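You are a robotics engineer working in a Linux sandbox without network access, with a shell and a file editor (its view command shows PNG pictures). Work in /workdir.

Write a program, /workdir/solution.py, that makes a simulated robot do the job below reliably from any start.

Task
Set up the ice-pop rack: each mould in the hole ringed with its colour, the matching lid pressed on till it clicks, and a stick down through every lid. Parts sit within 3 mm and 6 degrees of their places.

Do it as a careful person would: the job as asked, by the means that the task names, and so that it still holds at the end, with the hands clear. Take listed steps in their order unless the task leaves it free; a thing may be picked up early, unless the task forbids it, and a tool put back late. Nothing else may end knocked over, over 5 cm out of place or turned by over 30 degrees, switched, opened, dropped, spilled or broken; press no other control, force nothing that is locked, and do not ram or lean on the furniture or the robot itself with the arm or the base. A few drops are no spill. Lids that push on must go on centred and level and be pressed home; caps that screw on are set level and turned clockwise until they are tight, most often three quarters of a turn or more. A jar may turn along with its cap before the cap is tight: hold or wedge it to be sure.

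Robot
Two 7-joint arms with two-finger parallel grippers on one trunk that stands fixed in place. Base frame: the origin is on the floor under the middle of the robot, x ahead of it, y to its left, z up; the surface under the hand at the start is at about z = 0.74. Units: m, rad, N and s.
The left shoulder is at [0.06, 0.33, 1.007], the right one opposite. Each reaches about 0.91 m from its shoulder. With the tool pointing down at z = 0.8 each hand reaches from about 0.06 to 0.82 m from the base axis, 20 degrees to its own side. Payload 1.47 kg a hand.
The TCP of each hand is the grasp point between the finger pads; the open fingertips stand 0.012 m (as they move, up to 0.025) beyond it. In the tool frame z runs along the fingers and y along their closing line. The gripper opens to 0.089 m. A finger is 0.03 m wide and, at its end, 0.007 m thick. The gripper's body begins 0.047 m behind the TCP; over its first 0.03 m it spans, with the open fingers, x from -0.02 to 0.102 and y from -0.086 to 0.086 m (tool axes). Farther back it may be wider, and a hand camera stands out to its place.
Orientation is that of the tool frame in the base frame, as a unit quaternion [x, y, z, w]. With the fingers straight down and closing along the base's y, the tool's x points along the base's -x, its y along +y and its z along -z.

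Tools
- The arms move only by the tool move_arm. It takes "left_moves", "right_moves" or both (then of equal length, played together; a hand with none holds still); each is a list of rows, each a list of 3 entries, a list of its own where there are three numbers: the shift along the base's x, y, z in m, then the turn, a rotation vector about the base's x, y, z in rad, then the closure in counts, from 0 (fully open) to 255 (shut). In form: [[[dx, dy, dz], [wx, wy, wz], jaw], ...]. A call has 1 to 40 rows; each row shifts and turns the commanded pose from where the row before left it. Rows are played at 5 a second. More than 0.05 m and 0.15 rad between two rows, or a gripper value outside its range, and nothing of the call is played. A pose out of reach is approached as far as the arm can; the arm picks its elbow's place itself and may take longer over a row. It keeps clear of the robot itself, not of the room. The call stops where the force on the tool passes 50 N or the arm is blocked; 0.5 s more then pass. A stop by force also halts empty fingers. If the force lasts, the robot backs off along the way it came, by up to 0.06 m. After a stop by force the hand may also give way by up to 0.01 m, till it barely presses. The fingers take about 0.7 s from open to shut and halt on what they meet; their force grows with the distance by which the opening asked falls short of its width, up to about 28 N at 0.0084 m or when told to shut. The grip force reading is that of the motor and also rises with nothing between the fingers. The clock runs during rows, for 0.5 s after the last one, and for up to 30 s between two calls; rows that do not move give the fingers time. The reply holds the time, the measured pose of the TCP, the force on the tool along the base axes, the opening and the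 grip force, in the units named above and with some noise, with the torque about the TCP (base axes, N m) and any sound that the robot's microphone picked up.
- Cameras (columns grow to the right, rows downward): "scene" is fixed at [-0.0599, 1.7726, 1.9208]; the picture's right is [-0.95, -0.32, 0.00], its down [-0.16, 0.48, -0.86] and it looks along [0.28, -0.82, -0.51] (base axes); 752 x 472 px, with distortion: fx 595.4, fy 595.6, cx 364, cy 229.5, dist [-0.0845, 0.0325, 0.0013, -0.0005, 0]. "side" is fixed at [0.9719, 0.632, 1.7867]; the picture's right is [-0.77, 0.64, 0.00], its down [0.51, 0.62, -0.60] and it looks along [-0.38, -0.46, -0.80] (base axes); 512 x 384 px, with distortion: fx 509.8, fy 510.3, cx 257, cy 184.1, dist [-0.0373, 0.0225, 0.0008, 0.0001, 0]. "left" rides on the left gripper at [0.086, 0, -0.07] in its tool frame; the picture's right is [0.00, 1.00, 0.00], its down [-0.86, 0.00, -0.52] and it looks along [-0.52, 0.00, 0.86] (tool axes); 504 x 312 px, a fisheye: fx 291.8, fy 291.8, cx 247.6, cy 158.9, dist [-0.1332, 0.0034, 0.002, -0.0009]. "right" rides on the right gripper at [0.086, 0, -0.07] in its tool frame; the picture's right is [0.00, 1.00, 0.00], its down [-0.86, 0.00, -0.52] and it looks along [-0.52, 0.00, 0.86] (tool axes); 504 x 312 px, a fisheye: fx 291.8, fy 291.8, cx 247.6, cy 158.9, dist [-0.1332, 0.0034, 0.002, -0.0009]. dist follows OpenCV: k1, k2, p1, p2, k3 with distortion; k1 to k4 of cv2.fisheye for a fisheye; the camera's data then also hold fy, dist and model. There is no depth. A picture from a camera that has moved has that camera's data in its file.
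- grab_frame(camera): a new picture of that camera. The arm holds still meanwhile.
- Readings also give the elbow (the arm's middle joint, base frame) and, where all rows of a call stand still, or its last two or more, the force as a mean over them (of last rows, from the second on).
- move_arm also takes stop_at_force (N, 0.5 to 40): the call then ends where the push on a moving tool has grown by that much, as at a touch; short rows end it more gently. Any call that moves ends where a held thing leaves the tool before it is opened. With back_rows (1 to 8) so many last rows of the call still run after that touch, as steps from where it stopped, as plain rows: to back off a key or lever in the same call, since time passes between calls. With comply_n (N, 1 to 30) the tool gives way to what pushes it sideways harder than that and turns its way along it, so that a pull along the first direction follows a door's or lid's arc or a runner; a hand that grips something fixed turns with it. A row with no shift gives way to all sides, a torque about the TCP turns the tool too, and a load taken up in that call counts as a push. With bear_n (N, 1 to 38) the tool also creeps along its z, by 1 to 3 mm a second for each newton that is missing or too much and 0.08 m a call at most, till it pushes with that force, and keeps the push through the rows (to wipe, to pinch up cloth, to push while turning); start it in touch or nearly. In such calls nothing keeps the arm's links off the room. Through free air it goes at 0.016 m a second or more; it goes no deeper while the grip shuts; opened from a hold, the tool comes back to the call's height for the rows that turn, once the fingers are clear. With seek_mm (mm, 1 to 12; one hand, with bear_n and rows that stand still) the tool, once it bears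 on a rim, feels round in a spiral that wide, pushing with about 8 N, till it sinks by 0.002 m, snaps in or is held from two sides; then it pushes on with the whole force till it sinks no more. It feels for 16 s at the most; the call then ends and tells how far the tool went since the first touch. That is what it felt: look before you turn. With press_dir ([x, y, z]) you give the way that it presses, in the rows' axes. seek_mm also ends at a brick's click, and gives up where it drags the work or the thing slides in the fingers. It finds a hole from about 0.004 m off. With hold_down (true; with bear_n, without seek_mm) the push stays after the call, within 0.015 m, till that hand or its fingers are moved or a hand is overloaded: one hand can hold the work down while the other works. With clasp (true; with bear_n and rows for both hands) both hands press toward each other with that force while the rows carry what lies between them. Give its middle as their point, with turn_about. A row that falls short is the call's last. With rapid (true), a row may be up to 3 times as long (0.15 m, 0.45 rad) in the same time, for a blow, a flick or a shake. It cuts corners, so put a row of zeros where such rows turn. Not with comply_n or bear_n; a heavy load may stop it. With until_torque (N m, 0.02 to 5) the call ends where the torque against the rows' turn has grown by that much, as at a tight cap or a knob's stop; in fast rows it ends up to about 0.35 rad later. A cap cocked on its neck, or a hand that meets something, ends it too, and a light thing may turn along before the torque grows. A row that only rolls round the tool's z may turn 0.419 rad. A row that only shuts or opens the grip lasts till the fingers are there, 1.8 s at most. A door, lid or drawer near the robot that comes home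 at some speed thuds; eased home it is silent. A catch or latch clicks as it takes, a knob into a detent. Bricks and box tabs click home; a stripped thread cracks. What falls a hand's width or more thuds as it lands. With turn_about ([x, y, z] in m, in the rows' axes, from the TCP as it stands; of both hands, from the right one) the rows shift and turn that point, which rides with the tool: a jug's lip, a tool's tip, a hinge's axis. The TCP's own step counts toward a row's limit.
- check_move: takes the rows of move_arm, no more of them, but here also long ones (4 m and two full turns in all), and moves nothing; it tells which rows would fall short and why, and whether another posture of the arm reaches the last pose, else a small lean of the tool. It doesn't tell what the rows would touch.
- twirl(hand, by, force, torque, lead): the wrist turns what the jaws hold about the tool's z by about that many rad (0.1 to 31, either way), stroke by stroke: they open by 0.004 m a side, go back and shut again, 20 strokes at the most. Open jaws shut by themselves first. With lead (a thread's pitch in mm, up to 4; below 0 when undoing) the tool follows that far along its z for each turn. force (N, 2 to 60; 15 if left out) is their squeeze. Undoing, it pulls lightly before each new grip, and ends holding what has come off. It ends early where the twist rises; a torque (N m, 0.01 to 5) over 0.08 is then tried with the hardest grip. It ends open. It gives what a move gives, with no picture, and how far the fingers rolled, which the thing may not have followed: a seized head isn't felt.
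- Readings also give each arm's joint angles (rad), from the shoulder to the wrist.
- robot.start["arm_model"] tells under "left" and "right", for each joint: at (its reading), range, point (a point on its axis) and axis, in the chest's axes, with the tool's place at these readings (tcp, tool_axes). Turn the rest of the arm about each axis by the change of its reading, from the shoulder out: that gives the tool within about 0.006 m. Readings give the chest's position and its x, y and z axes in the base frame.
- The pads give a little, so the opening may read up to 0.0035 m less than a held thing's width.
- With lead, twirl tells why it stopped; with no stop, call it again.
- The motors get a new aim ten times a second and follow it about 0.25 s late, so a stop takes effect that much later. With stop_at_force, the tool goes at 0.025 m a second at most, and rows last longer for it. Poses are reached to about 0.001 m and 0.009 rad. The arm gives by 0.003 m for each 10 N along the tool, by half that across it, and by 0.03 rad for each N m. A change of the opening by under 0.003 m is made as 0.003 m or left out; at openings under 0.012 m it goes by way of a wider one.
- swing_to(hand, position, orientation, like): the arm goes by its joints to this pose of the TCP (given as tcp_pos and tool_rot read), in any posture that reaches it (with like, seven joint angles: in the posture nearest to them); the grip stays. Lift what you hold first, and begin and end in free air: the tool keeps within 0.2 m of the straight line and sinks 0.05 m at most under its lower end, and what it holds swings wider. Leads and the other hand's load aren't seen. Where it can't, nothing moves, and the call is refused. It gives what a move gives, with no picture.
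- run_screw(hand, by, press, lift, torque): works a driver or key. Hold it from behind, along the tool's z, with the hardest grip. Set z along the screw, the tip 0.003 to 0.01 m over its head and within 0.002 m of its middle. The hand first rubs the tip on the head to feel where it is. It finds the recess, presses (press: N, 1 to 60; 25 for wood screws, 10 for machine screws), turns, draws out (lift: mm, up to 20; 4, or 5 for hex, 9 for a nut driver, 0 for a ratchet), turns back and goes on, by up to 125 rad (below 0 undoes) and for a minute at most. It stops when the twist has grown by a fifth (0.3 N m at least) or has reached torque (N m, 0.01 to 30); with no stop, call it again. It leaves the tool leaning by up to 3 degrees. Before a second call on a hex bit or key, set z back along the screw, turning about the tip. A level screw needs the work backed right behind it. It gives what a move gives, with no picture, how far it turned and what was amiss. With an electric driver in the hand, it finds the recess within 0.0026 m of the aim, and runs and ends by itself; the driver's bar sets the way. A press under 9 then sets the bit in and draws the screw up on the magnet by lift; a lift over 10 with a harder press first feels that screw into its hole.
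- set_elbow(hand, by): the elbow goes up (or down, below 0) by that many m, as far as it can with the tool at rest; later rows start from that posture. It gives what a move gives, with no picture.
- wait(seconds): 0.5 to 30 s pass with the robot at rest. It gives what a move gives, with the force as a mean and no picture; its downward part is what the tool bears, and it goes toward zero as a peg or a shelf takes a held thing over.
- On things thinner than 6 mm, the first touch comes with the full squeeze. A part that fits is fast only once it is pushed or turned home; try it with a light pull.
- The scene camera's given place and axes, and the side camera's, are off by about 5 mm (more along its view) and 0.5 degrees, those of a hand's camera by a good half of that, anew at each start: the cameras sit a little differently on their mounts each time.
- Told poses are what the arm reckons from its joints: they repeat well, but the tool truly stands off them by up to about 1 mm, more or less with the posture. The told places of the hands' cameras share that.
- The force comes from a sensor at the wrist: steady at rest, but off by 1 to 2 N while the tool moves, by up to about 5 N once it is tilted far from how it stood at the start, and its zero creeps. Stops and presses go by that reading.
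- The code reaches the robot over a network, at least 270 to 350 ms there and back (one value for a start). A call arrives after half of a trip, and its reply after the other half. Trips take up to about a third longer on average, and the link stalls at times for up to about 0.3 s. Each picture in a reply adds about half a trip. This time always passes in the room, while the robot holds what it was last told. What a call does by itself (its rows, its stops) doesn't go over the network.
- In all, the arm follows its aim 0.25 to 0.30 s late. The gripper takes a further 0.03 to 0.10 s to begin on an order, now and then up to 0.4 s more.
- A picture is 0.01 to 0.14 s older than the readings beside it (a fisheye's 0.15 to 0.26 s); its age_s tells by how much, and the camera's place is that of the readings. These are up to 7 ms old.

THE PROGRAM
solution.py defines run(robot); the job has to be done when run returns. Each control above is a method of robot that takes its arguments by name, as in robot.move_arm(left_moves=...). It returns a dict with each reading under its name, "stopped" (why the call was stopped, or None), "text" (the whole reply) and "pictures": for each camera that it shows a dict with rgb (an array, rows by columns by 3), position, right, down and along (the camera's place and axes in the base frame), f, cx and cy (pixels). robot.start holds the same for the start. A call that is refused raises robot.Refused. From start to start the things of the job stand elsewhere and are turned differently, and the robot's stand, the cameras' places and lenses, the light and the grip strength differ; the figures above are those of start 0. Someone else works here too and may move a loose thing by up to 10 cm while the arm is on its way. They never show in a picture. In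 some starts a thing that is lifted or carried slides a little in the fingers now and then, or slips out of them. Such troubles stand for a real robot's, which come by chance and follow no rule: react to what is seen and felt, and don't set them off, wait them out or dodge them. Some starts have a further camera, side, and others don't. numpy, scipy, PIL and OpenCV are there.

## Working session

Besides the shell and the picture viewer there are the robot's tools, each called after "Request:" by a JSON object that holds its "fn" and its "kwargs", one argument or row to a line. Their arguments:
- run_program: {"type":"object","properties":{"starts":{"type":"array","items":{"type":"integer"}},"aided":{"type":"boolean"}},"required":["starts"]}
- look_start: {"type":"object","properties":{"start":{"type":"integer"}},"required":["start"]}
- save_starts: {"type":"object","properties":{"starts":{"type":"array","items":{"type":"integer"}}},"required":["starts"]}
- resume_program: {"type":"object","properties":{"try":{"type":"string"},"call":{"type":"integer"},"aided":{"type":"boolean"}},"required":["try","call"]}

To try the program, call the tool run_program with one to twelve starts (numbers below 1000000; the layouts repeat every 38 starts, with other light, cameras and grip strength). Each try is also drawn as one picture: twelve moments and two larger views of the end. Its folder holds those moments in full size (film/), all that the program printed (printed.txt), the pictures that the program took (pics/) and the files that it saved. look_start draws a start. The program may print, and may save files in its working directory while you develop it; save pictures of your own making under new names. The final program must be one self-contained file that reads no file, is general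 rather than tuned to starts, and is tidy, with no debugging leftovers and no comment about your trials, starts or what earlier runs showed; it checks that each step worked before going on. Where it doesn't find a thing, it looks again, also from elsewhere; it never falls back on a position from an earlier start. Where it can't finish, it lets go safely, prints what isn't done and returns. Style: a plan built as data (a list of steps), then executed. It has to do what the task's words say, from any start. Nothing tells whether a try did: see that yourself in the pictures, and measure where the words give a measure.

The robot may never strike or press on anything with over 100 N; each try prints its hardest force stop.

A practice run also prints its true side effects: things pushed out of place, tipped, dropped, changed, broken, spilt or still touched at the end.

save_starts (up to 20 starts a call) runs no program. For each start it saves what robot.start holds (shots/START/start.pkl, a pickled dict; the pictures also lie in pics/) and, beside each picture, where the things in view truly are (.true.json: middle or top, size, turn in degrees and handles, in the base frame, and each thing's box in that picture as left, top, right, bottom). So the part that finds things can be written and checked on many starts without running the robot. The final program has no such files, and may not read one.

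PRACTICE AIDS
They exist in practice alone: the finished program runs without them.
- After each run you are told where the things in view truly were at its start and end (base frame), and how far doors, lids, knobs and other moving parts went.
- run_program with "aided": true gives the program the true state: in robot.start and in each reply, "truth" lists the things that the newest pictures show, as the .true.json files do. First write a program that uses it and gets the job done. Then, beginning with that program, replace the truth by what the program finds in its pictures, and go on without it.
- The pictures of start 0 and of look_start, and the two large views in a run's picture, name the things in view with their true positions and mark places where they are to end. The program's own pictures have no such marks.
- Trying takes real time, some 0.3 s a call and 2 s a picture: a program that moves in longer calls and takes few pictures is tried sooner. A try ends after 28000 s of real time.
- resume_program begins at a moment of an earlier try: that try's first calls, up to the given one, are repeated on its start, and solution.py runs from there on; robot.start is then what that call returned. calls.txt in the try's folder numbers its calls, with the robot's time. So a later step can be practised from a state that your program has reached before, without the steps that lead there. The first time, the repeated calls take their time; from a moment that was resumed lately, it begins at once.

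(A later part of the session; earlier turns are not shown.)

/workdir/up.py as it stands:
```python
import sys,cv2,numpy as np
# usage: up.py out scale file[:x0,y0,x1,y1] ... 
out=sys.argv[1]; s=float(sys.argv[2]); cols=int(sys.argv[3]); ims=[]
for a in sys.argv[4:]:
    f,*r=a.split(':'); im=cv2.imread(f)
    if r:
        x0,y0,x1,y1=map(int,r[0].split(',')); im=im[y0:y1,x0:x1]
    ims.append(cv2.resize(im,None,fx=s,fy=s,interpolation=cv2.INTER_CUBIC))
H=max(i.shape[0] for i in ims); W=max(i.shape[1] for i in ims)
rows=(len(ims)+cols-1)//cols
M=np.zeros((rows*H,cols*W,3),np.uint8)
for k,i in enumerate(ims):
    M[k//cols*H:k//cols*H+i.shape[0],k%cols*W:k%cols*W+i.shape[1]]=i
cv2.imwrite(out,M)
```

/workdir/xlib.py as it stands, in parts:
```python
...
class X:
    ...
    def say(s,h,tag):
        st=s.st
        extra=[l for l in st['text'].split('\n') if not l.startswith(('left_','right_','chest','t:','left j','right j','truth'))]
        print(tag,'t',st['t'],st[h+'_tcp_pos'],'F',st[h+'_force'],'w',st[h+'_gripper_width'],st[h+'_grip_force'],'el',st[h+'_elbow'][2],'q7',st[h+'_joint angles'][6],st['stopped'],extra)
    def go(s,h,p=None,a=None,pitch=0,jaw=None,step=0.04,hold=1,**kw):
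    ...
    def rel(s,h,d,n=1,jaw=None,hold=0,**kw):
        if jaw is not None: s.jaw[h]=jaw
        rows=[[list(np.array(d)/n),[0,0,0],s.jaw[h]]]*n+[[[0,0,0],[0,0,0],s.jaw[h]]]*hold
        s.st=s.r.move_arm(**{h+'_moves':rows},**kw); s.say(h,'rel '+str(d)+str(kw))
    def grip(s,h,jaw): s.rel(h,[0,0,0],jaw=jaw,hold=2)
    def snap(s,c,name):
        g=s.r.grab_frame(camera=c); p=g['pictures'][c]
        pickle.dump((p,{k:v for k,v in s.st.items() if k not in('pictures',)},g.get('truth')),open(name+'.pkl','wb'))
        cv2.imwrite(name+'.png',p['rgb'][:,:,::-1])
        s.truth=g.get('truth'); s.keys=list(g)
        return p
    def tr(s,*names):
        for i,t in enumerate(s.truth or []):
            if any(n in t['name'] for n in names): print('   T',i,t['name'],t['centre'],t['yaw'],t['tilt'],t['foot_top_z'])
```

```bash
cd /workdir; R=$(ls -d runs/* | tail -1); echo $R; grep -v "stick \[0.672, -0" $R/printed.txt | grep -v "stick \[0.672, 0.[23][28]" | cut -c1-220
```

```text
runs/004_start0
go [ 0.4  -0.5   1.05] t 3.0 [0.3994, -0.4998, 1.0501] F [0.0, 0.0, -0.2] w 0.0888 0.2 el 1.2291 q7 -2.655 None []
go [0.45 0.5  0.9 ] t 6.5 [0.4497, 0.501, 0.8999] F [0.0, 0.3, 0.0] w 0.0888 0.0 el 1.3021 q7 -1.939 None []
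go [0.45  0.5   0.775] t 9.0 [0.4504, 0.4994, 0.7749] F [-0.1, 0.0, -0.1] w 0.0888 0.0 el 1.279 q7 -2.152 None []
rel [0, 0, -0.03]{'stop_at_force': 3} t 12.6 [0.4511, 0.4995, 0.7525] F [-0.2, 0.1, 0.3] w 0.0888 0.0 el 1.271 q7 -2.203 stopped in row 14 (left hand): the force on the tool changed by as much as was asked; the commanded
rel [0, 0, 0.01]{} t 14.1 [0.4503, 0.4992, 0.762] F [-0.2, -0.3, -0.3] w 0.0888 0.1 el 1.2749 q7 -2.178 None []
go [0.45  0.5   0.775] t 16.6 [0.4499, 0.5, 0.7749] F [-0.1, 0.0, -0.4] w 0.0681 0.1 el 1.2801 q7 -2.171 None []
rel [0, 0, -0.03]{'stop_at_force': 3} t 19.6 [0.4507, 0.5, 0.7596] F [0.0, -0.1, 0.3] w 0.0681 0.3 el 1.274 q7 -2.206 stopped in row 10 (left hand): the force on the tool changed by as much as was asked; the commanded po
rel [0, 0, 0.01]{} t 21.1 [0.4501, 0.5, 0.7693] F [-0.1, 0.2, -0.3] w 0.0681 0.0 el 1.2781 q7 -2.183 None []
go [0.45  0.5   0.775] t 23.7 [0.4501, 0.5003, 0.7754] F [0.0, 0.0, -0.4] w 0.0508 0.1 el 1.2798 q7 -2.149 None []
rel [0, 0, -0.03]{'stop_at_force': 3} t 26.1 [0.4504, 0.5, 0.7627] F [0.2, 0.0, 0.2] w 0.0508 0.4 el 1.2751 q7 -2.176 stopped in row 8 (left hand): the force on the tool changed by as much as was asked; the commanded pos
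rel [0, 0, 0.01]{} t 27.7 [0.4503, 0.5003, 0.7729] F [-0.2, 0.0, -0.5] w 0.0508 0.1 el 1.2789 q7 -2.152 None []
go [0.45  0.5   0.775] t 30.3 [0.45, 0.5001, 0.7748] F [-0.1, 0.2, -0.3] w 0.026 0.1 el 1.2801 q7 -2.147 None []
rel [0, 0, -0.03]{'stop_at_force': 3} t 32.7 [0.4499, 0.5001, 0.7651] F [0.0, 0.1, 0.0] w 0.026 0.1 el 1.276 q7 -2.175 stopped in row 7 (left hand): the force on the tool changed by as much as was asked; the commanded po
rel [0, 0, 0.01]{} t 34.2 [0.4496, 0.4996, 0.7752] F [-0.2, -0.1, -0.4] w 0.026 0.1 el 1.28 q7 -2.15 None []
go [0.45  0.5   0.775] t 36.8 [0.4505, 0.5, 0.7753] F [-0.1, 0.1, -0.3] w 0.0039 0.1 el 1.28 q7 -2.143 None []
rel [0, 0, -0.03]{'stop_at_force': 3} t 39.1 [0.4506, 0.4999, 0.7649] F [-0.1, 0.1, 0.1] w 0.0039 0.1 el 1.2761 q7 -2.166 stopped in row 7 (left hand): the force on the tool changed by as much as was asked; the commanded
rel [0, 0, 0.01]{} t 40.6 [0.4504, 0.5003, 0.7751] F [-0.1, 0.1, -0.2] w 0.0039 0.1 el 1.2801 q7 -2.143 None []
go [0.45 0.4  0.95] t 43.5 [0.4489, 0.4, 0.9498] F [0.1, 0.0, -0.3] w 0.0888 0.0 el 1.3029 q7 -1.667 None []
go [0.484  0.0476 0.93  ] t 46.5 [0.4844, 0.0462, 0.9301] F [-0.1, 0.4, 0.1] w 0.0888 0.0 el 1.2872 q7 -2.03 None []
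go [0.484  0.0476 0.93  ] t 49.8 [0.4843, 0.0488, 0.9297] F [0.1, 0.2, -0.3] w 0.0888 0.1 el 1.2871 q7 -1.0 None []
go [0.484  0.0476 0.93  ] t 53.2 [0.484, 0.0479, 0.9296] F [0.0, 0.1, -0.2] w 0.0888 0.1 el 1.2871 q7 0.045 None []
go [0.484  0.0476 0.93  ] t 56.5 [0.4843, 0.0481, 0.9304] F [0.0, 0.0, -0.3] w 0.0888 0.0 el 1.287 q7 1.07 None []
go [0.484  0.0476 0.93  ] t 59.8 [0.484, 0.0468, 0.9307] F [0.1, -0.1, -0.2] w 0.0888 0.0 el 1.2869 q7 2.103 None []
['stopped', 'text', 'taken', 'truth', 'pictures']
go [0.484  0.0476 0.93  ] t 64.4 [0.4845, 0.0481, 0.9304] F [-0.1, 0.0, -0.3] w 0.0888 0.1 el 1.254 q7 0.41 None []
go [0.519 0.291 0.9  ] t 67.5 [0.5181, 0.2913, 0.9004] F [0.0, -0.1, -0.4] w 0.0888 0.0 el 1.2969 q7 0.059 None []
go [0.519 0.291 0.822] t 69.6 [0.5192, 0.2913, 0.8221] F [-0.1, 0.4, 0.0] w 0.0888 0.0 el 1.2839 q7 0.007 None []
rel [0, 0, 0]{} t 71.6 [0.5192, 0.2914, 0.8217] F [0.0, 0.3, 0.0] w 0.0467 27.6 el 1.2839 q7 0.007 None []
   T 3 yellow ice-pop mould [0.519, 0.291, 0.777] -106.0 0 [0.74, 0.814]
go [0.519 0.291 0.92 ] t 74.0 [0.5188, 0.2913, 0.9211] F [0.2, 0.1, -0.6] w 0.0467 28.1 el 1.299 q7 0.068 None []
   T 3 yellow ice-pop mould [0.519, 0.291, 0.876] -106.0 1 [0.839, 0.913]
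go [ 0.4663 -0.0012  0.92  ] t 77.4 [0.4659, -0.0024, 0.9196] F [0.1, -0.1, -0.3] w 0.0467 27.7 el 1.2809 q7 0.654 None []
   T 3 yellow ice-pop mould [0.466, -0.002, 0.875] -106.0 0 [0.838, 0.912]
go [ 0.4663 -0.0012  0.84  ] t 79.5 [0.4661, -0.0007, 0.8393] F [-0.2, 0.1, -0.4] w 0.046 26.6 el 1.2661 q7 0.642 None []
rel [0, 0, -0.02]{'stop_at_force': 4} t 81.8 [0.4664, -0.001, 0.8315] F [0.2, 0.1, 0.3] w 0.046 26.4 el 1.2642 q7 0.641 stopped in row 7 (left hand): the force on the tool changed by as much as was asked; the commanded p
   T 3 yellow ice-pop mould [0.467, -0.001, 0.787] -112.0 0 [0.75, 0.824]
rel [0, 0, 0]{} t 84.2 [0.4664, -0.001, 0.8315] F [-0.2, 0.2, 0.0] w 0.0612 0.1 el 1.2642 q7 0.641 None []
go [ 0.4663 -0.0012  0.9   ] t 85.7 [0.4666, -0.001, 0.9004] F [0.1, 0.1, 0.0] w 0.0612 0.1 el 1.2779 q7 0.656 None []
   T 0 ice-pop rack [0.482, 0.042, 0.77] 160.0 0 [0.74, 0.8]
   T 3 yellow ice-pop mould [0.467, -0.001, 0.787] -112.0 0 [0.75, 0.824]
go [0.394 0.262 0.9  ] t 89.0 [0.3931, 0.2619, 0.8992] F [-0.1, 0.1, 0.0] w 0.0888 0.1 el 1.297 q7 -0.524 None []
go [0.394  0.262  0.7635] t 91.5 [0.3946, 0.262, 0.7628] F [0.0, 0.0, -0.1] w 0.0888 0.1 el 1.298 q7 -0.712 None []
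rel [0, 0, 0]{} t 93.5 [0.3947, 0.2619, 0.763] F [0.0, 0.1, 0.0] w 0.0529 28.3 el 1.298 q7 -0.712 None []
   T 13 red slotted lid [0.394, 0.263, 0.75] -50.0 0 [0.74, 0.759]
go [0.394 0.262 0.9  ] t 96.2 [0.3938, 0.262, 0.9003] F [0.0, -0.1, -0.5] w 0.0529 27.4 el 1.2971 q7 -0.52 None []
   T 13 red slotted lid [0.393, 0.263, 0.887] -49.0 0 [0.877, 0.896]
go [ 0.4663 -0.0012  0.88  ] t 99.5 [0.4663, -0.0013, 0.8796] F [0.2, 0.3, -0.4] w 0.0529 28.0 el 1.2752 q7 0.646 None []
   T 13 red slotted lid [0.466, -0.001, 0.867] 0.0 0 [0.857, 0.876]
go [ 0.4663 -0.0012  0.85  ] t 101.3 [0.4663, -0.0009, 0.8505] F [0.0, 0.0, -0.4] w 0.0529 27.9 el 1.269 q7 0.648 None []
rel [0, 0, -0.02]{'stop_at_force': 3} t 103.9 [0.4667, -0.001, 0.8382] F [0.0, 0.1, 0.3] w 0.0529 27.5 el 1.2651 q7 0.646 stopped in row 9 (left hand): the force on the tool changed by as much as was asked; the commanded
   T 13 red slotted lid [0.466, -0.001, 0.825] 0.0 0 [0.815, 0.834]
rel [0, 0, -0.001]{} t 106.0 [0.467, -0.0011, 0.8381] F [-0.2, 0.7, 2.7] w 0.0529 27.8 el 1.2651 q7 0.646 None []
rel [0, 0, -0.001]{} t 107.5 [0.4669, -0.0011, 0.838] F [0.8, 0.8, 4.1] w 0.0529 28.5 el 1.2661 q7 0.649 None []
rel [0, 0, -0.001]{} t 109.1 [0.4671, -0.0013, 0.8379] F [-1.2, 1.4, 5.9] w 0.0529 28.3 el 1.2651 q7 0.648 None []
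rel [0, 0, -0.001]{} t 110.7 [0.4671, -0.0013, 0.8378] F [0.7, 0.5, 6.6] w 0.0529 27.7 el 1.266 q7 0.648 None []
rel [0, 0, -0.001]{} t 112.3 [0.467, -0.0013, 0.8378] F [0.4, 0.5, 6.6] w 0.0529 27.8 el 1.266 q7 0.648 None []
rel [0, 0, -0.001]{} t 113.9 [0.4671, -0.0014, 0.8378] F [-1.5, 3.1, 9.3] w 0.0529 27.4 el 1.2658 q7 0.649 None []
rel [0, 0, -0.001]{} t 115.5 [0.4671, -0.0014, 0.8378] F [-0.8, 1.8, 10.2] w 0.0529 28.2 el 1.2658 q7 0.648 None []
rel [0, 0, -0.001]{} t 117.0 [0.4671, -0.0015, 0.8378] F [-1.8, 2.6, 12.3] w 0.0529 27.8 el 1.2651 q7 0.648 None []
rel [0, 0, -0.001]{} t 118.5 [0.4672, -0.0015, 0.8378] F [-2.5, 3.2, 14.0] w 0.0529 28.1 el 1.2651 q7 0.648 None []
rel [0, 0, -0.001]{} t 120.1 [0.4671, -0.0016, 0.8376] F [-3.4, 3.6, 15.7] w 0.0529 28.0 el 1.2651 q7 0.648 None []
   T 3 yellow ice-pop mould [0.467, -0.002, 0.787] -110.0 0 [0.75, 0.824]
   T 13 red slotted lid [0.467, -0.001, 0.824] 0.0 0 [0.815, 0.834]
rel [0, 0, 0.004]{} t 122.2 [0.4672, -0.0016, 0.8376] F [-0.9, 1.8, 10.5] w 0.0529 28.0 el 1.2651 q7 0.648 None []
rel [0, 0, 0]{} t 124.5 [0.4676, -0.0011, 0.8377] F [-0.1, 0.2, -0.1] w 0.0683 0.0 el 1.265 q7 0.646 None []
go [ 0.4663 -0.0012  0.9   ] t 126.0 [0.4643, -0.0016, 0.8943] F [-0.1, 0.3, -0.3] w 0.0683 0.0 el 1.277 q7 0.668 None []
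   T 0 ice-pop rack [0.482, 0.042, 0.77] 160.0 0 [0.74, 0.8]
   T 3 yellow ice-pop mould [0.467, -0.002, 0.787] -110.0 0 [0.75, 0.824]
   T 13 red slotted lid [0.467, -0.001, 0.824] 0.0 0 [0.815, 0.834]
go [0.672 0.255 0.95 ] t 130.1 [0.6724, 0.2563, 0.9495] F [0.0, -0.1, -0.4] w 0.0265 0.0 el 1.234 q7 -1.47 None []
go [0.672 0.255 0.872] t 132.3 [0.6722, 0.2543, 0.8714] F [0.1, 0.0, 0.0] w 0.0265 0.1 el 1.221 q7 -1.466 None []
rel [0, 0, 0]{} t 134.8 [0.6723, 0.2542, 0.8719] F [0.2, -0.1, -0.1] w 0.0021 24.2 el 1.2221 q7 -1.466 None []
   T 6 lolly stick [0.672, 0.255, 0.807] -89.0 1 [0.75, 0.864]
go [0.672 0.255 0.98 ] t 137.7 [0.6724, 0.2547, 0.9802] F [0.2, 0.0, -0.2] w 0.0021 24.5 el 1.2361 q7 -1.471 None []
   T 6 lolly stick [0.672, 0.255, 0.915] -89.0 1 [0.858, 0.972]
go [ 0.4663 -0.0012  0.98  ] t 141.8 [0.4653, -0.0005, 0.9801] F [0.2, 0.0, -0.2] w 0.0021 24.4 el 1.2869 q7 0.677 None []
   T 6 lolly stick [0.466, 0.001, 0.915] 0.0 2 [0.858, 0.972]
go [ 0.4663 -0.0012  0.962 ] t 143.7 [0.4666, -0.0013, 0.9618] F [0.1, 0.0, -0.2] w 0.0021 23.8 el 1.2851 q7 0.675 None []
   T 6 lolly stick [0.466, -0.001, 0.896] 1.0 1 [0.839, 0.953]
rel [0, 0, -0.03]{'stop_at_force': 3} t 148.2 [0.4666, -0.0013, 0.9319] F [0.0, -0.1, -0.1] w 0.0021 24.6 el 1.2821 q7 0.675 None []
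   T 6 lolly stick [0.466, -0.001, 0.866] 1.0 1 [0.809, 0.923]
rel [0, 0, -0.01]{'stop_at_force': 8} t 151.1 [0.4671, -0.0017, 0.9223] F [0.3, 0.2, 0.0] w 0.0021 24.4 el 1.2811 q7 0.674 None []
rel [0, 0, -0.01]{'stop_at_force': 8} t 153.4 [0.4669, -0.0011, 0.9122] F [-0.1, 0.1, 0.0] w 0.0021 24.1 el 1.2802 q7 0.674 None []
rel [0, 0, -0.01]{'stop_at_force': 8} t 155.8 [0.4669, -0.0015, 0.902] F [0.1, -0.2, -0.1] w 0.0021 24.0 el 1.278 q7 0.674 None []
rel [0, 0, -0.01]{'stop_at_force': 8} t 158.1 [0.4667, -0.0015, 0.892] F [0.1, -0.1, -0.1] w 0.0021 24.1 el 1.2769 q7 0.674 None []
rel [0, 0, -0.01]{'stop_at_force': 8} t 160.4 [0.4669, -0.0016, 0.8819] F [-0.1, 0.2, -0.1] w 0.0021 24.1 el 1.2751 q7 0.672 None []
rel [0, 0, -0.01]{'stop_at_force': 8} t 162.8 [0.4676, -0.0023, 0.876] F [-1.1, 0.7, 6.5] w 0.0021 24.3 el 1.2731 q7 0.67 None []
rel [0, 0, -0.01]{'stop_at_force': 8} t 164.6 [0.4674, -0.0021, 0.8759] F [0.1, 0.2, 0.2] w 0.0021 24.5 el 1.274 q7 0.674 stopped in row 5 (left hand): the force on the tool changed by as much as was asked; the commanded
rel [0, 0, -0.01]{'stop_at_force': 8} t 166.5 [0.467, -0.0017, 0.8758] F [0.2, 0.2, 0.5] w 0.0021 24.2 el 1.2739 q7 0.672 stopped in row 5 (left hand): the force on the tool changed by as much as was asked; the commanded
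   T 6 lolly stick [0.466, -0.002, 0.81] 1.0 0 [0.753, 0.867]
rel [0, 0, 0]{} t 169.2 [0.4669, -0.001, 0.876] F [0.3, 0.1, 0.1] w 0.026 0.2 el 1.2741 q7 0.675 None []
go [ 0.4663 -0.0012  0.93  ] t 170.7 [0.4659, -0.0017, 0.9301] F [0.1, 0.0, -0.3] w 0.026 0.1 el 1.282 q7 0.681 None []
   T 0 ice-pop rack [0.482, 0.042, 0.77] 160.0 0 [0.74, 0.8]
   T 3 yellow ice-pop mould [0.467, -0.002, 0.787] -110.0 0 [0.75, 0.824]
   T 6 lolly stick [0.466, -0.002, 0.81] 1.0 1 [0.753, 0.867]
   T 13 red slotted lid [0.466, -0.002, 0.824] 0.0 0 [0.815, 0.834]
```

```bash
cd /workdir; R=runs/004_start0; python3 up.py v/a.png 1.1 3 $R/m1.png $R/m3.png $R/m4.png $R/m5.png $R/l1.png $R/l2.png $R/l3.png $R/l5.png $R/l6.png $R/s0.png $R/s1.png $R/s2.png; python3 up.py v/b.png 1.6 2 $R/s3.png $R/s4.png $R/s5.png $R/s6.png $R/s7.png $R/s8.png; grep -i -n "sound\|click" $R/printed.txt | head
```

```text
(no output)
```

View /workdir/v/a.png

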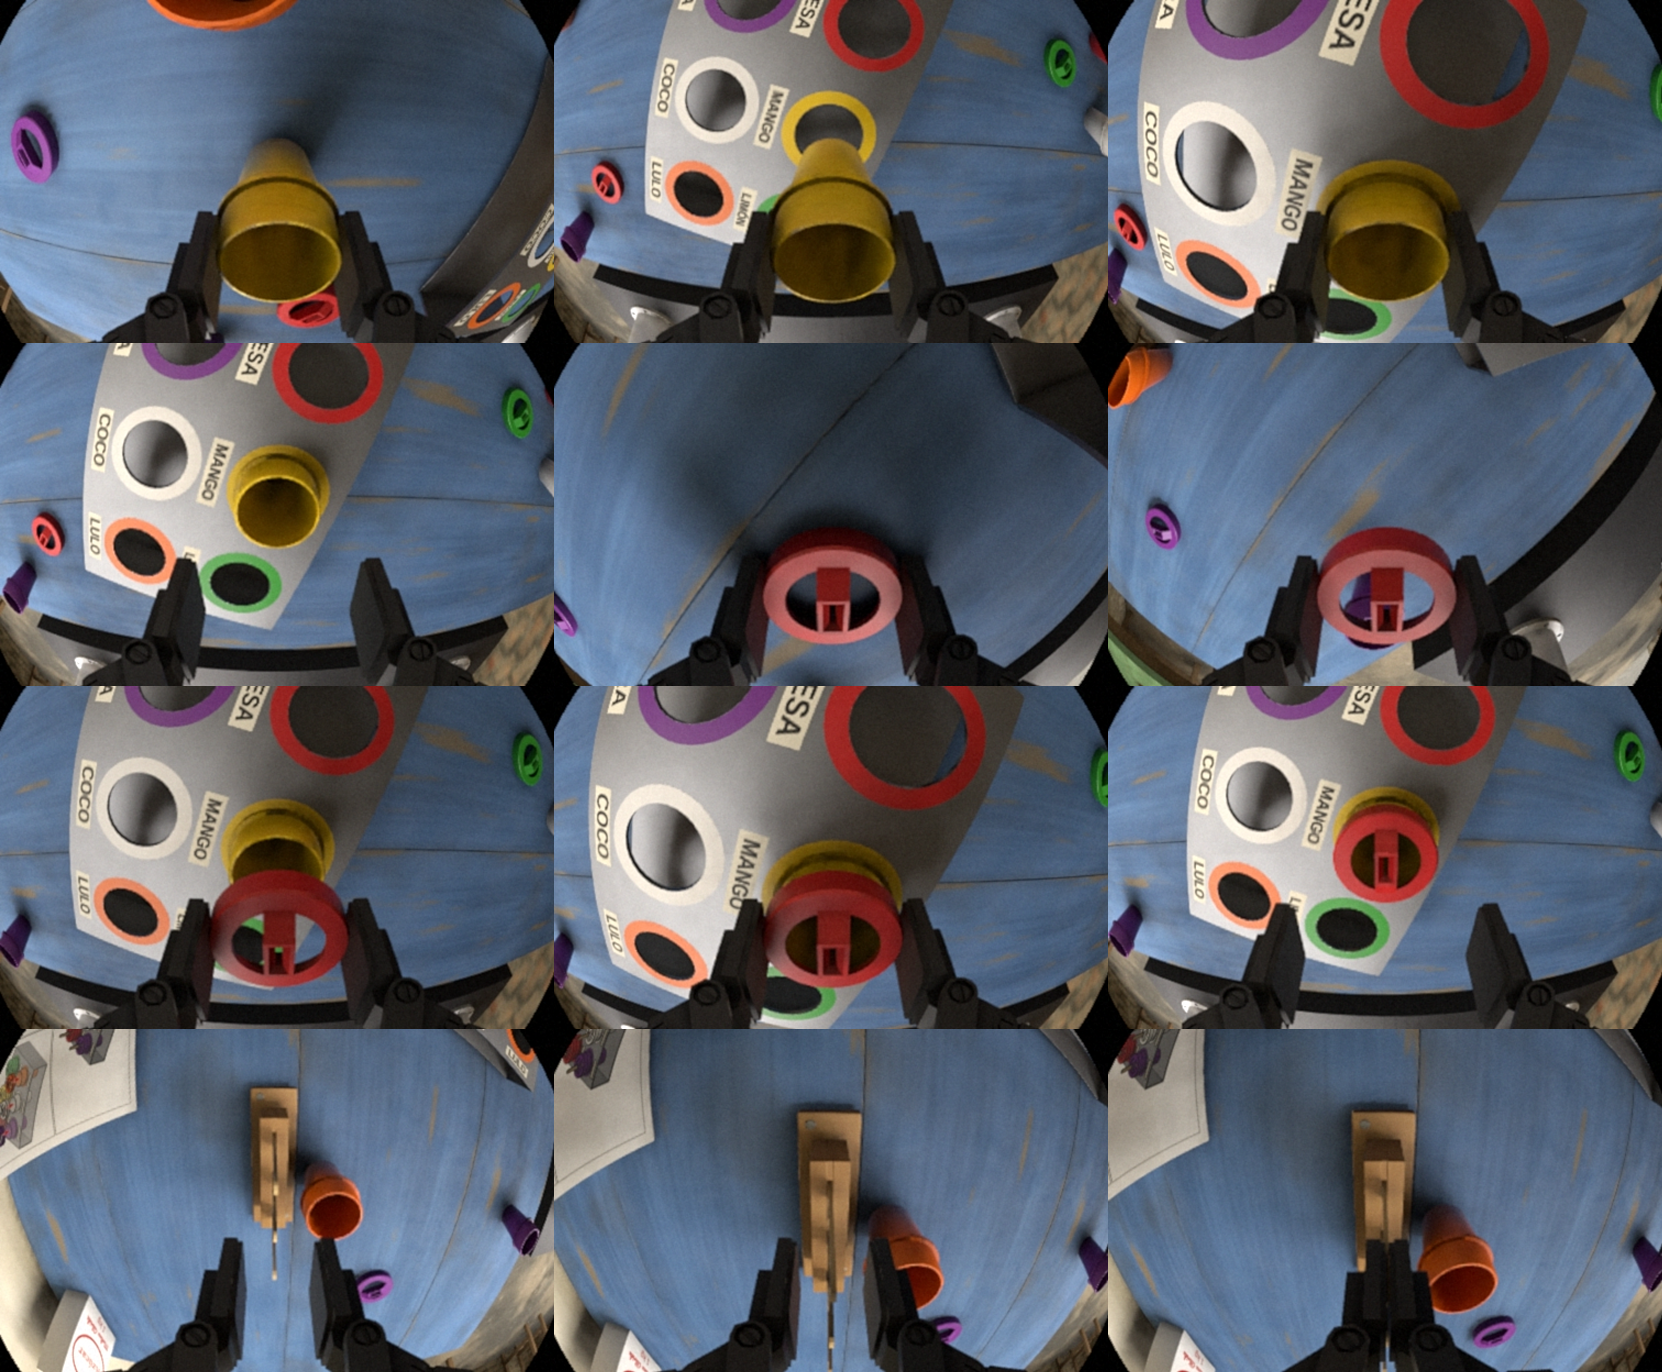

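View /workdir/v/b.png

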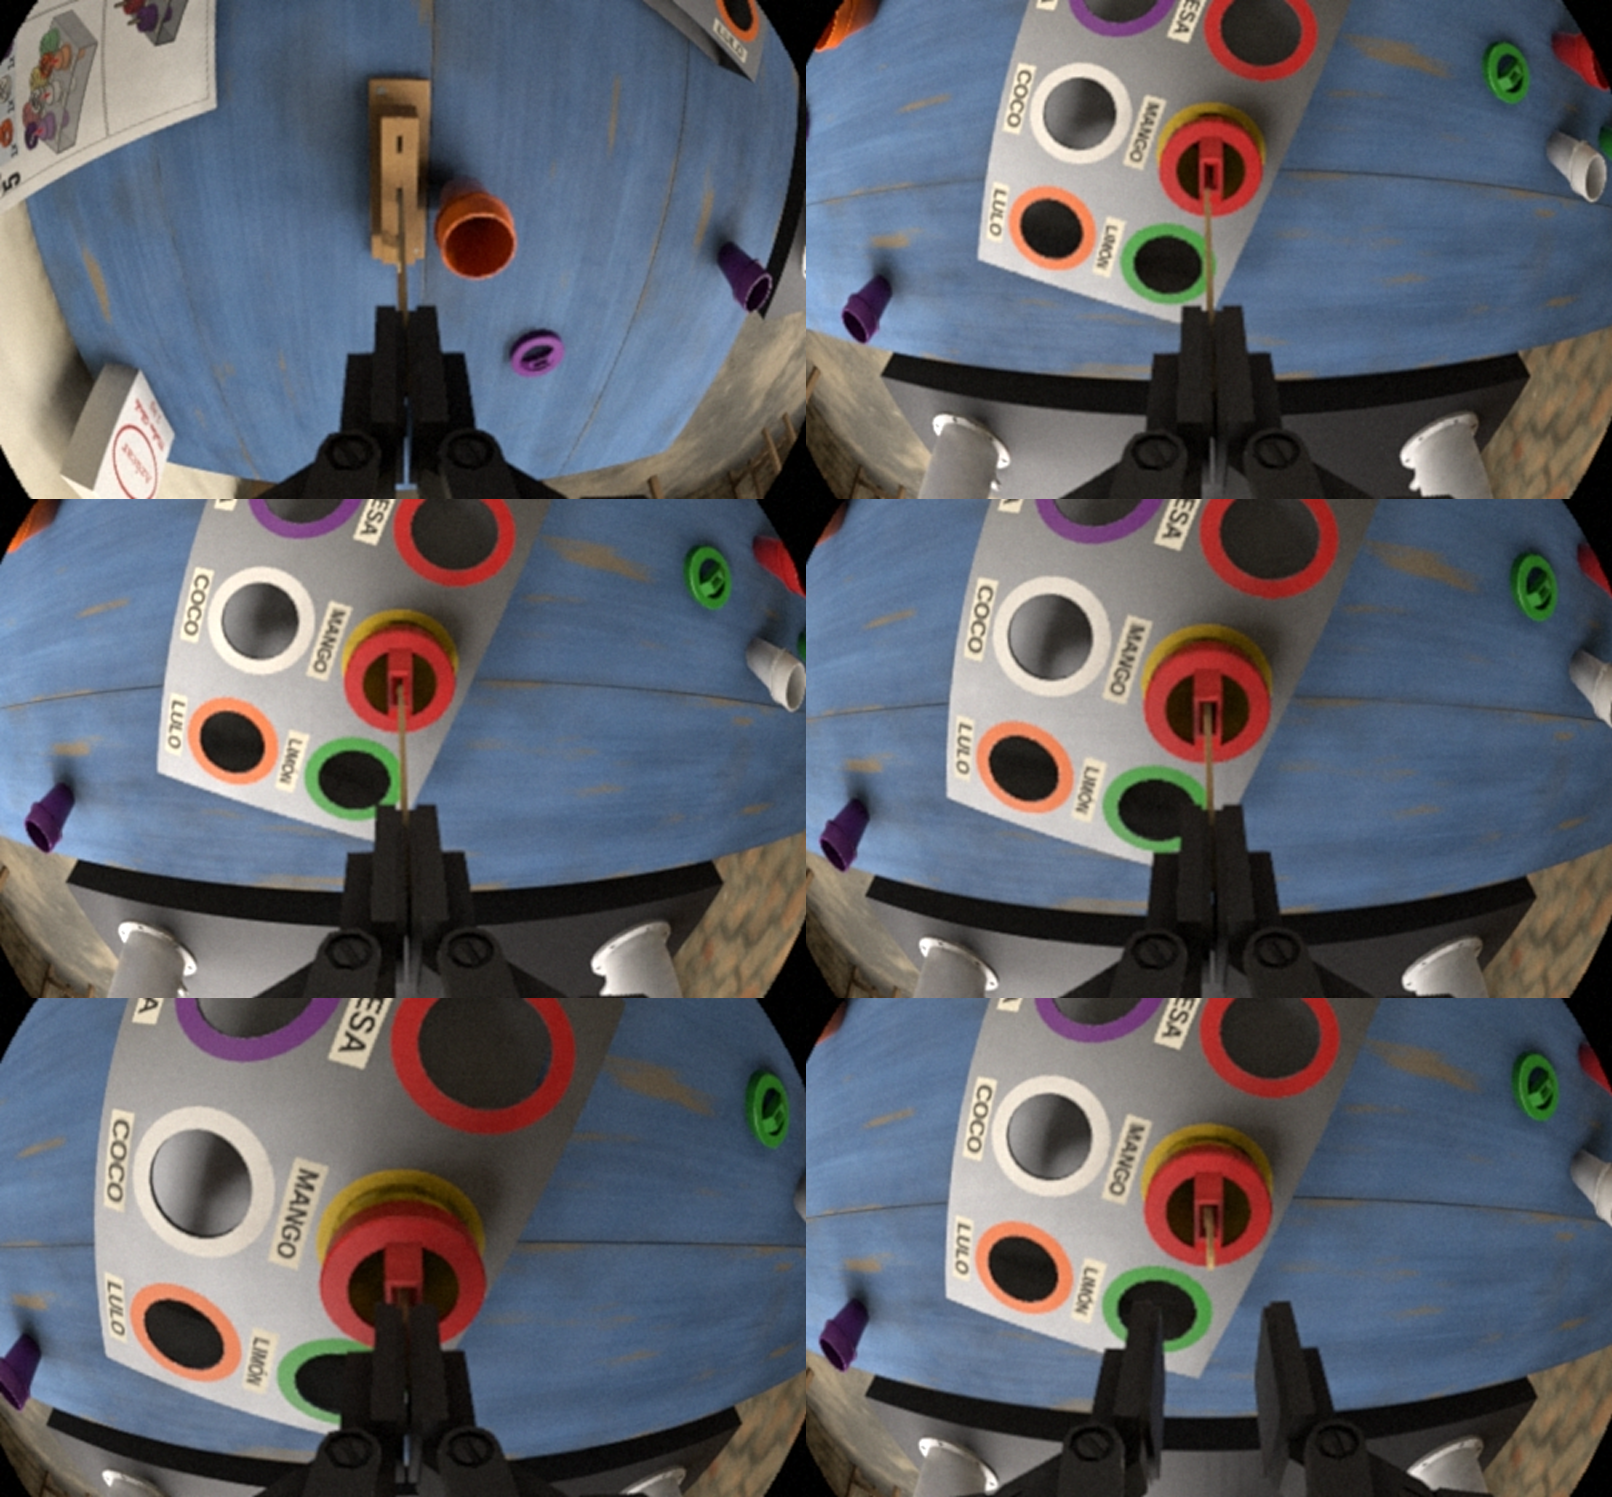

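```bash
cd /workdir; sed -i "s/st\['stopped'\],extra)/str(st['stopped'])[:60],[e[:100] for e in extra if not e.startswith('stopped')],[k for k in st if k not in s.r.start and 'allow' not in k])/" xlib.py; cat xlib.py > solution.py; cat >> solution.py <<'E'
def run(robot):
    x=X(robot); h='right'
    x.go('left',[0.40,0.50,1.05],20)
    ra=np.radians(160); A=np.array([[np.cos(ra),-np.sin(ra)],[np.sin(ra),np.cos(ra)]])
    hole=np.array([0.482,0.042])+A@[0.08,0.046]
    x.go(h,[0.519,-0.452,0.92],-180)
    x.go(h,[0.519,-0.452,0.822]); x.grip(h,255)
    x.go(h,[0.519,-0.452,0.92])
    x.go(h,[*hole,0.92]); x.snap(h,'m3'); x.tr('green ice')
    x.go(h,[*hole,0.84]); x.rel(h,[0,0,-0.02],10,stop_at_force=4)
    x.grip(h,80); x.go(h,[*hole,0.9]); x.snap(h,'m5'); x.tr('green ice','rack')
    x.go(h,[0.543,-0.247,0.9],-200,jaw=0); x.snap(h,'l0')
    x.go(h,[0.543,-0.247,0.7635]); x.grip(h,255); x.snap(h,'l1'); x.tr('green sl')
    x.go(h,[0.543,-0.247,0.9]); 
    x.go(h,[*hole,0.88],-130); x.snap(h,'l3'); x.tr('green sl')
    for off in ([0.004,0],[0.003,0],[0.002,0],[0,0.003],[0,0.002]):
        x.go(h,[*(hole+off),0.853]); x.rel(h,[0,0,-0.02],10,stop_at_force=3)
    x.go(h,[*hole,0.853]); x.rel(h,[0,0,-0.02],10,stop_at_force=3); x.snap(h,'l4'); x.tr('green sl')
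    for i in range(12):
        x.rel(h,[0,0,-0.002],hold=2)
        if x.st[h+'_force'][2]>33: break
    x.snap(h,'l5'); x.tr('green sl','green ice')
    x.rel(h,[0,0,0.002*(i+1)],4,hold=2)
    x.rel(h,[0,0,0.02],4,hold=2); x.snap(h,'l5b'); x.tr('green sl','green ice')
    x.rel(h,[0,0,-0.025],10,stop_at_force=3)
    x.grip(h,60); x.go(h,[*hole,0.9]); x.snap(h,'l6'); x.tr('green sl','green ice','rack')
    print(x.st['text'][:1500])
E
```

```text
(no output)
```

Request:
{"fn": "run_program", "kwargs": {
  "starts": [0],
  "aided": true
}}

```text
start 0: the program ran to its end; ended at 92 s after 53 calls; force stops 0; side effects: none; picture: runs/005_start0/film.png
truly, at the start (base frame, m): ice-pop rack middle [0.482, 0.042, 0.77], turned 160.0 degrees; red ice-pop mould middle [0.596, -0.336, 0.777], turned 46.0 degrees; lolly stick middle [0.672, 0.323, 0.807], turned -90.0 degrees; yellow ice-pop mould middle [0.519, 0.291, 0.777], turned -105.0 degrees; lolly stick middle [0.672, 0.289, 0.807], turned -90.0 degrees; green ice-pop mould middle [0.519, -0.452, 0.777], turned 150.0 degrees; lolly stick middle [0.672, 0.255, 0.807], turned -90.0 degrees; purple ice-pop mould middle [0.323, 0.357, 0.777], turned -95.0 degrees; lolly stick middle [0.672, -0.213, 0.807], turned -90.0 degrees; white ice-pop mould middle [0.487, -0.338, 0.777], turned -109.0 degrees; lolly stick middle [0.672, -0.247, 0.807], turned -90.0 degrees; orange ice-pop mould middle [0.624, 0.308, 0.777], turned 175.0 degrees; lolly stick middle [0.672, -0.281, 0.807], turned -90.0 degrees; red slotted lid middle [0.394, 0.262, 0.749], turned -50.0 degrees; yellow slotted lid middle [0.73, -0.161, 0.749], turned 167.0 degrees; green slotted lid middle [0.543, -0.247, 0.749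], turned 139.0 degrees
truly, at the end (base frame, m): ice-pop rack middle [0.482, 0.042, 0.77], turned 160.0 degrees; red ice-pop mould middle [0.596, -0.336, 0.777], turned 46.0 degrees; lolly stick middle [0.672, 0.323, 0.807], turned -90.0 degrees; yellow ice-pop mould middle [0.519, 0.291, 0.777], turned -105.0 degrees; lolly stick middle [0.672, 0.289, 0.807], turned -90.0 degrees; green ice-pop mould middle [0.391, 0.026, 0.787], turned 150.0 degrees; lolly stick middle [0.672, 0.255, 0.807], turned -90.0 degrees; purple ice-pop mould middle [0.323, 0.357, 0.777], turned -95.0 degrees; lolly stick middle [0.672, -0.213, 0.807], turned -90.0 degrees; white ice-pop mould middle [0.487, -0.338, 0.777], turned -109.0 degrees; lolly stick middle [0.672, -0.247, 0.807], turned -90.0 degrees; orange ice-pop mould middle [0.624, 0.308, 0.777], turned 175.0 degrees; lolly stick middle [0.672, -0.281, 0.807], turned -90.0 degrees; red slotted lid middle [0.394, 0.262, 0.749], turned -50.0 degrees; yellow slotted lid middle [0.73, -0.161, 0.749], turned 167.0 degrees; green slotted lid middle [0.391, 0.026, 0.825], turned -153.0 degrees
[] ['left_mean force', 'right_mean force']
rel [0, 0, -0.002]{} t 76.2 [0.3924, 0.0268, 0.835] F [-4.1, -5.4, 18.1] w 0.0531 27.6 el 1.278 q7 -0.159 None [] ['left_mean force', 'right_mean force']
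rel [0, 0, -0.002]{} t 77.7 [0.3924, 0.0268, 0.835] F [-5.9, -7.3, 22.3] w 0.0531 27.4 el 1.278 q7 -0.159 None [] ['left_mean force', 'right_mean force']
rel [0, 0, -0.002]{} t 79.2 [0.3925, 0.0269, 0.8347] F [-7.0, -8.5, 25.4] w 0.0531 27.3 el 1.278 q7 -0.161 None [] ['left_mean force', 'right_mean force']
   T 5 green ice-pop mould [0.392, 0.026, 0.787] 150.0 0 [0.75, 0.824]
   T 15 green slotted lid [0.392, 0.026, 0.825] -153.0 0 [0.815, 0.834]
rel [0, 0, 0.024]{} t 81.9 [0.3912, 0.0256, 0.8462] F [-0.2, 0.1, -0.2] w 0.0531 27.5 el 1.2809 q7 -0.145 None [] ['left_mean force', 'right_mean force']
rel [0, 0, 0.02]{} t 84.0 [0.3907, 0.0264, 0.8657] F [-0.2, 0.1, -0.2] w 0.0531 26.8 el 1.2851 q7 -0.127 None [] ['left_mean force', 'right_mean force']
   T 5 green ice-pop mould [0.39, 0.026, 0.818] 150.0 0 [0.781, 0.855]
   T 15 green slotted lid [0.39, 0.026, 0.856] -153.0 0 [0.846, 0.865]
rel [0, 0, -0.025]{'stop_at_force': 3} t 87.6 [0.3913, 0.0264, 0.8407] F [-0.3, 0.0, -0.1] w 0.0531 27.8 el 1.2791 q7 -0.147 None [] []
rel [0, 0, 0]{} t 89.4 [0.3914, 0.0264, 0.841] F [-0.2, 0.1, 0.2] w 0.0683 0.0 el 1.2791 q7 -0.147 None [] ['left_mean force', 'right_mean force']
go [0.3911 0.0261 0.9   ] t 91.0 [0.391, 0.0255, 0.9004] F [-0.3, -0.2, 0.1] w 0.0683 0.0 el 1.2909 q7 -0.096 None [] []
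   T 0 ice-pop rack [0.482, 0.042, 0.77] 160.0 0 [0.74, 0.8]
   T 5 green ice-pop mould [0.391, 0.026, 0.787] 150.0 0 [0.75, 0.824]
   T 15 green slotted lid [0.391, 0.026, 0.825] -153.0 0 [0.815, 0.834]
t: 91.0
left_tcp_pos: [0.3996, 0.5003, 1.0496]
left_tool_rot: [-0.172, 0.985, -0.001, 0.001]
left_force: [-0.1, 0.1, -0.3]
left_ft_torque: [-0.01, -0.01, 0.0]
left_gripper_width: 0.0888
left_grip_force: 0.1
left_joint angles: [0.361, -0.456, -0.672, 2.135, -0.281, 1.377, -3.0]
left_elbow: [-0.0141, 0.3932, 1.288]
right_tcp_pos: [0.391, 0.0255, 0.9004]
right_tool_rot: [0.907, 0.422, 0.001, -0.001]
right_force: [-0.3, -0.2, 0.1]
right_ft_torque: [0.02, -0.07, 0.0]
right_gripper_width: 0.0683
right_grip_force: 0.0
right_joint angles: [1.175, 0.134, -0.365, 2.089, 0.061, 0.925, -0.096]
right_elbow: [0.111, -0.2559, 1.2909]
right joints allow a turn about the tool's z of: [3.142, -2.967]
chest position: [-0.0001, 0.0, 1.007]
chest axes: [[1.0, 0.0, 0.0], [0.0, 1.0, 0.0], [0.0, 0.0, 1.0]]
```

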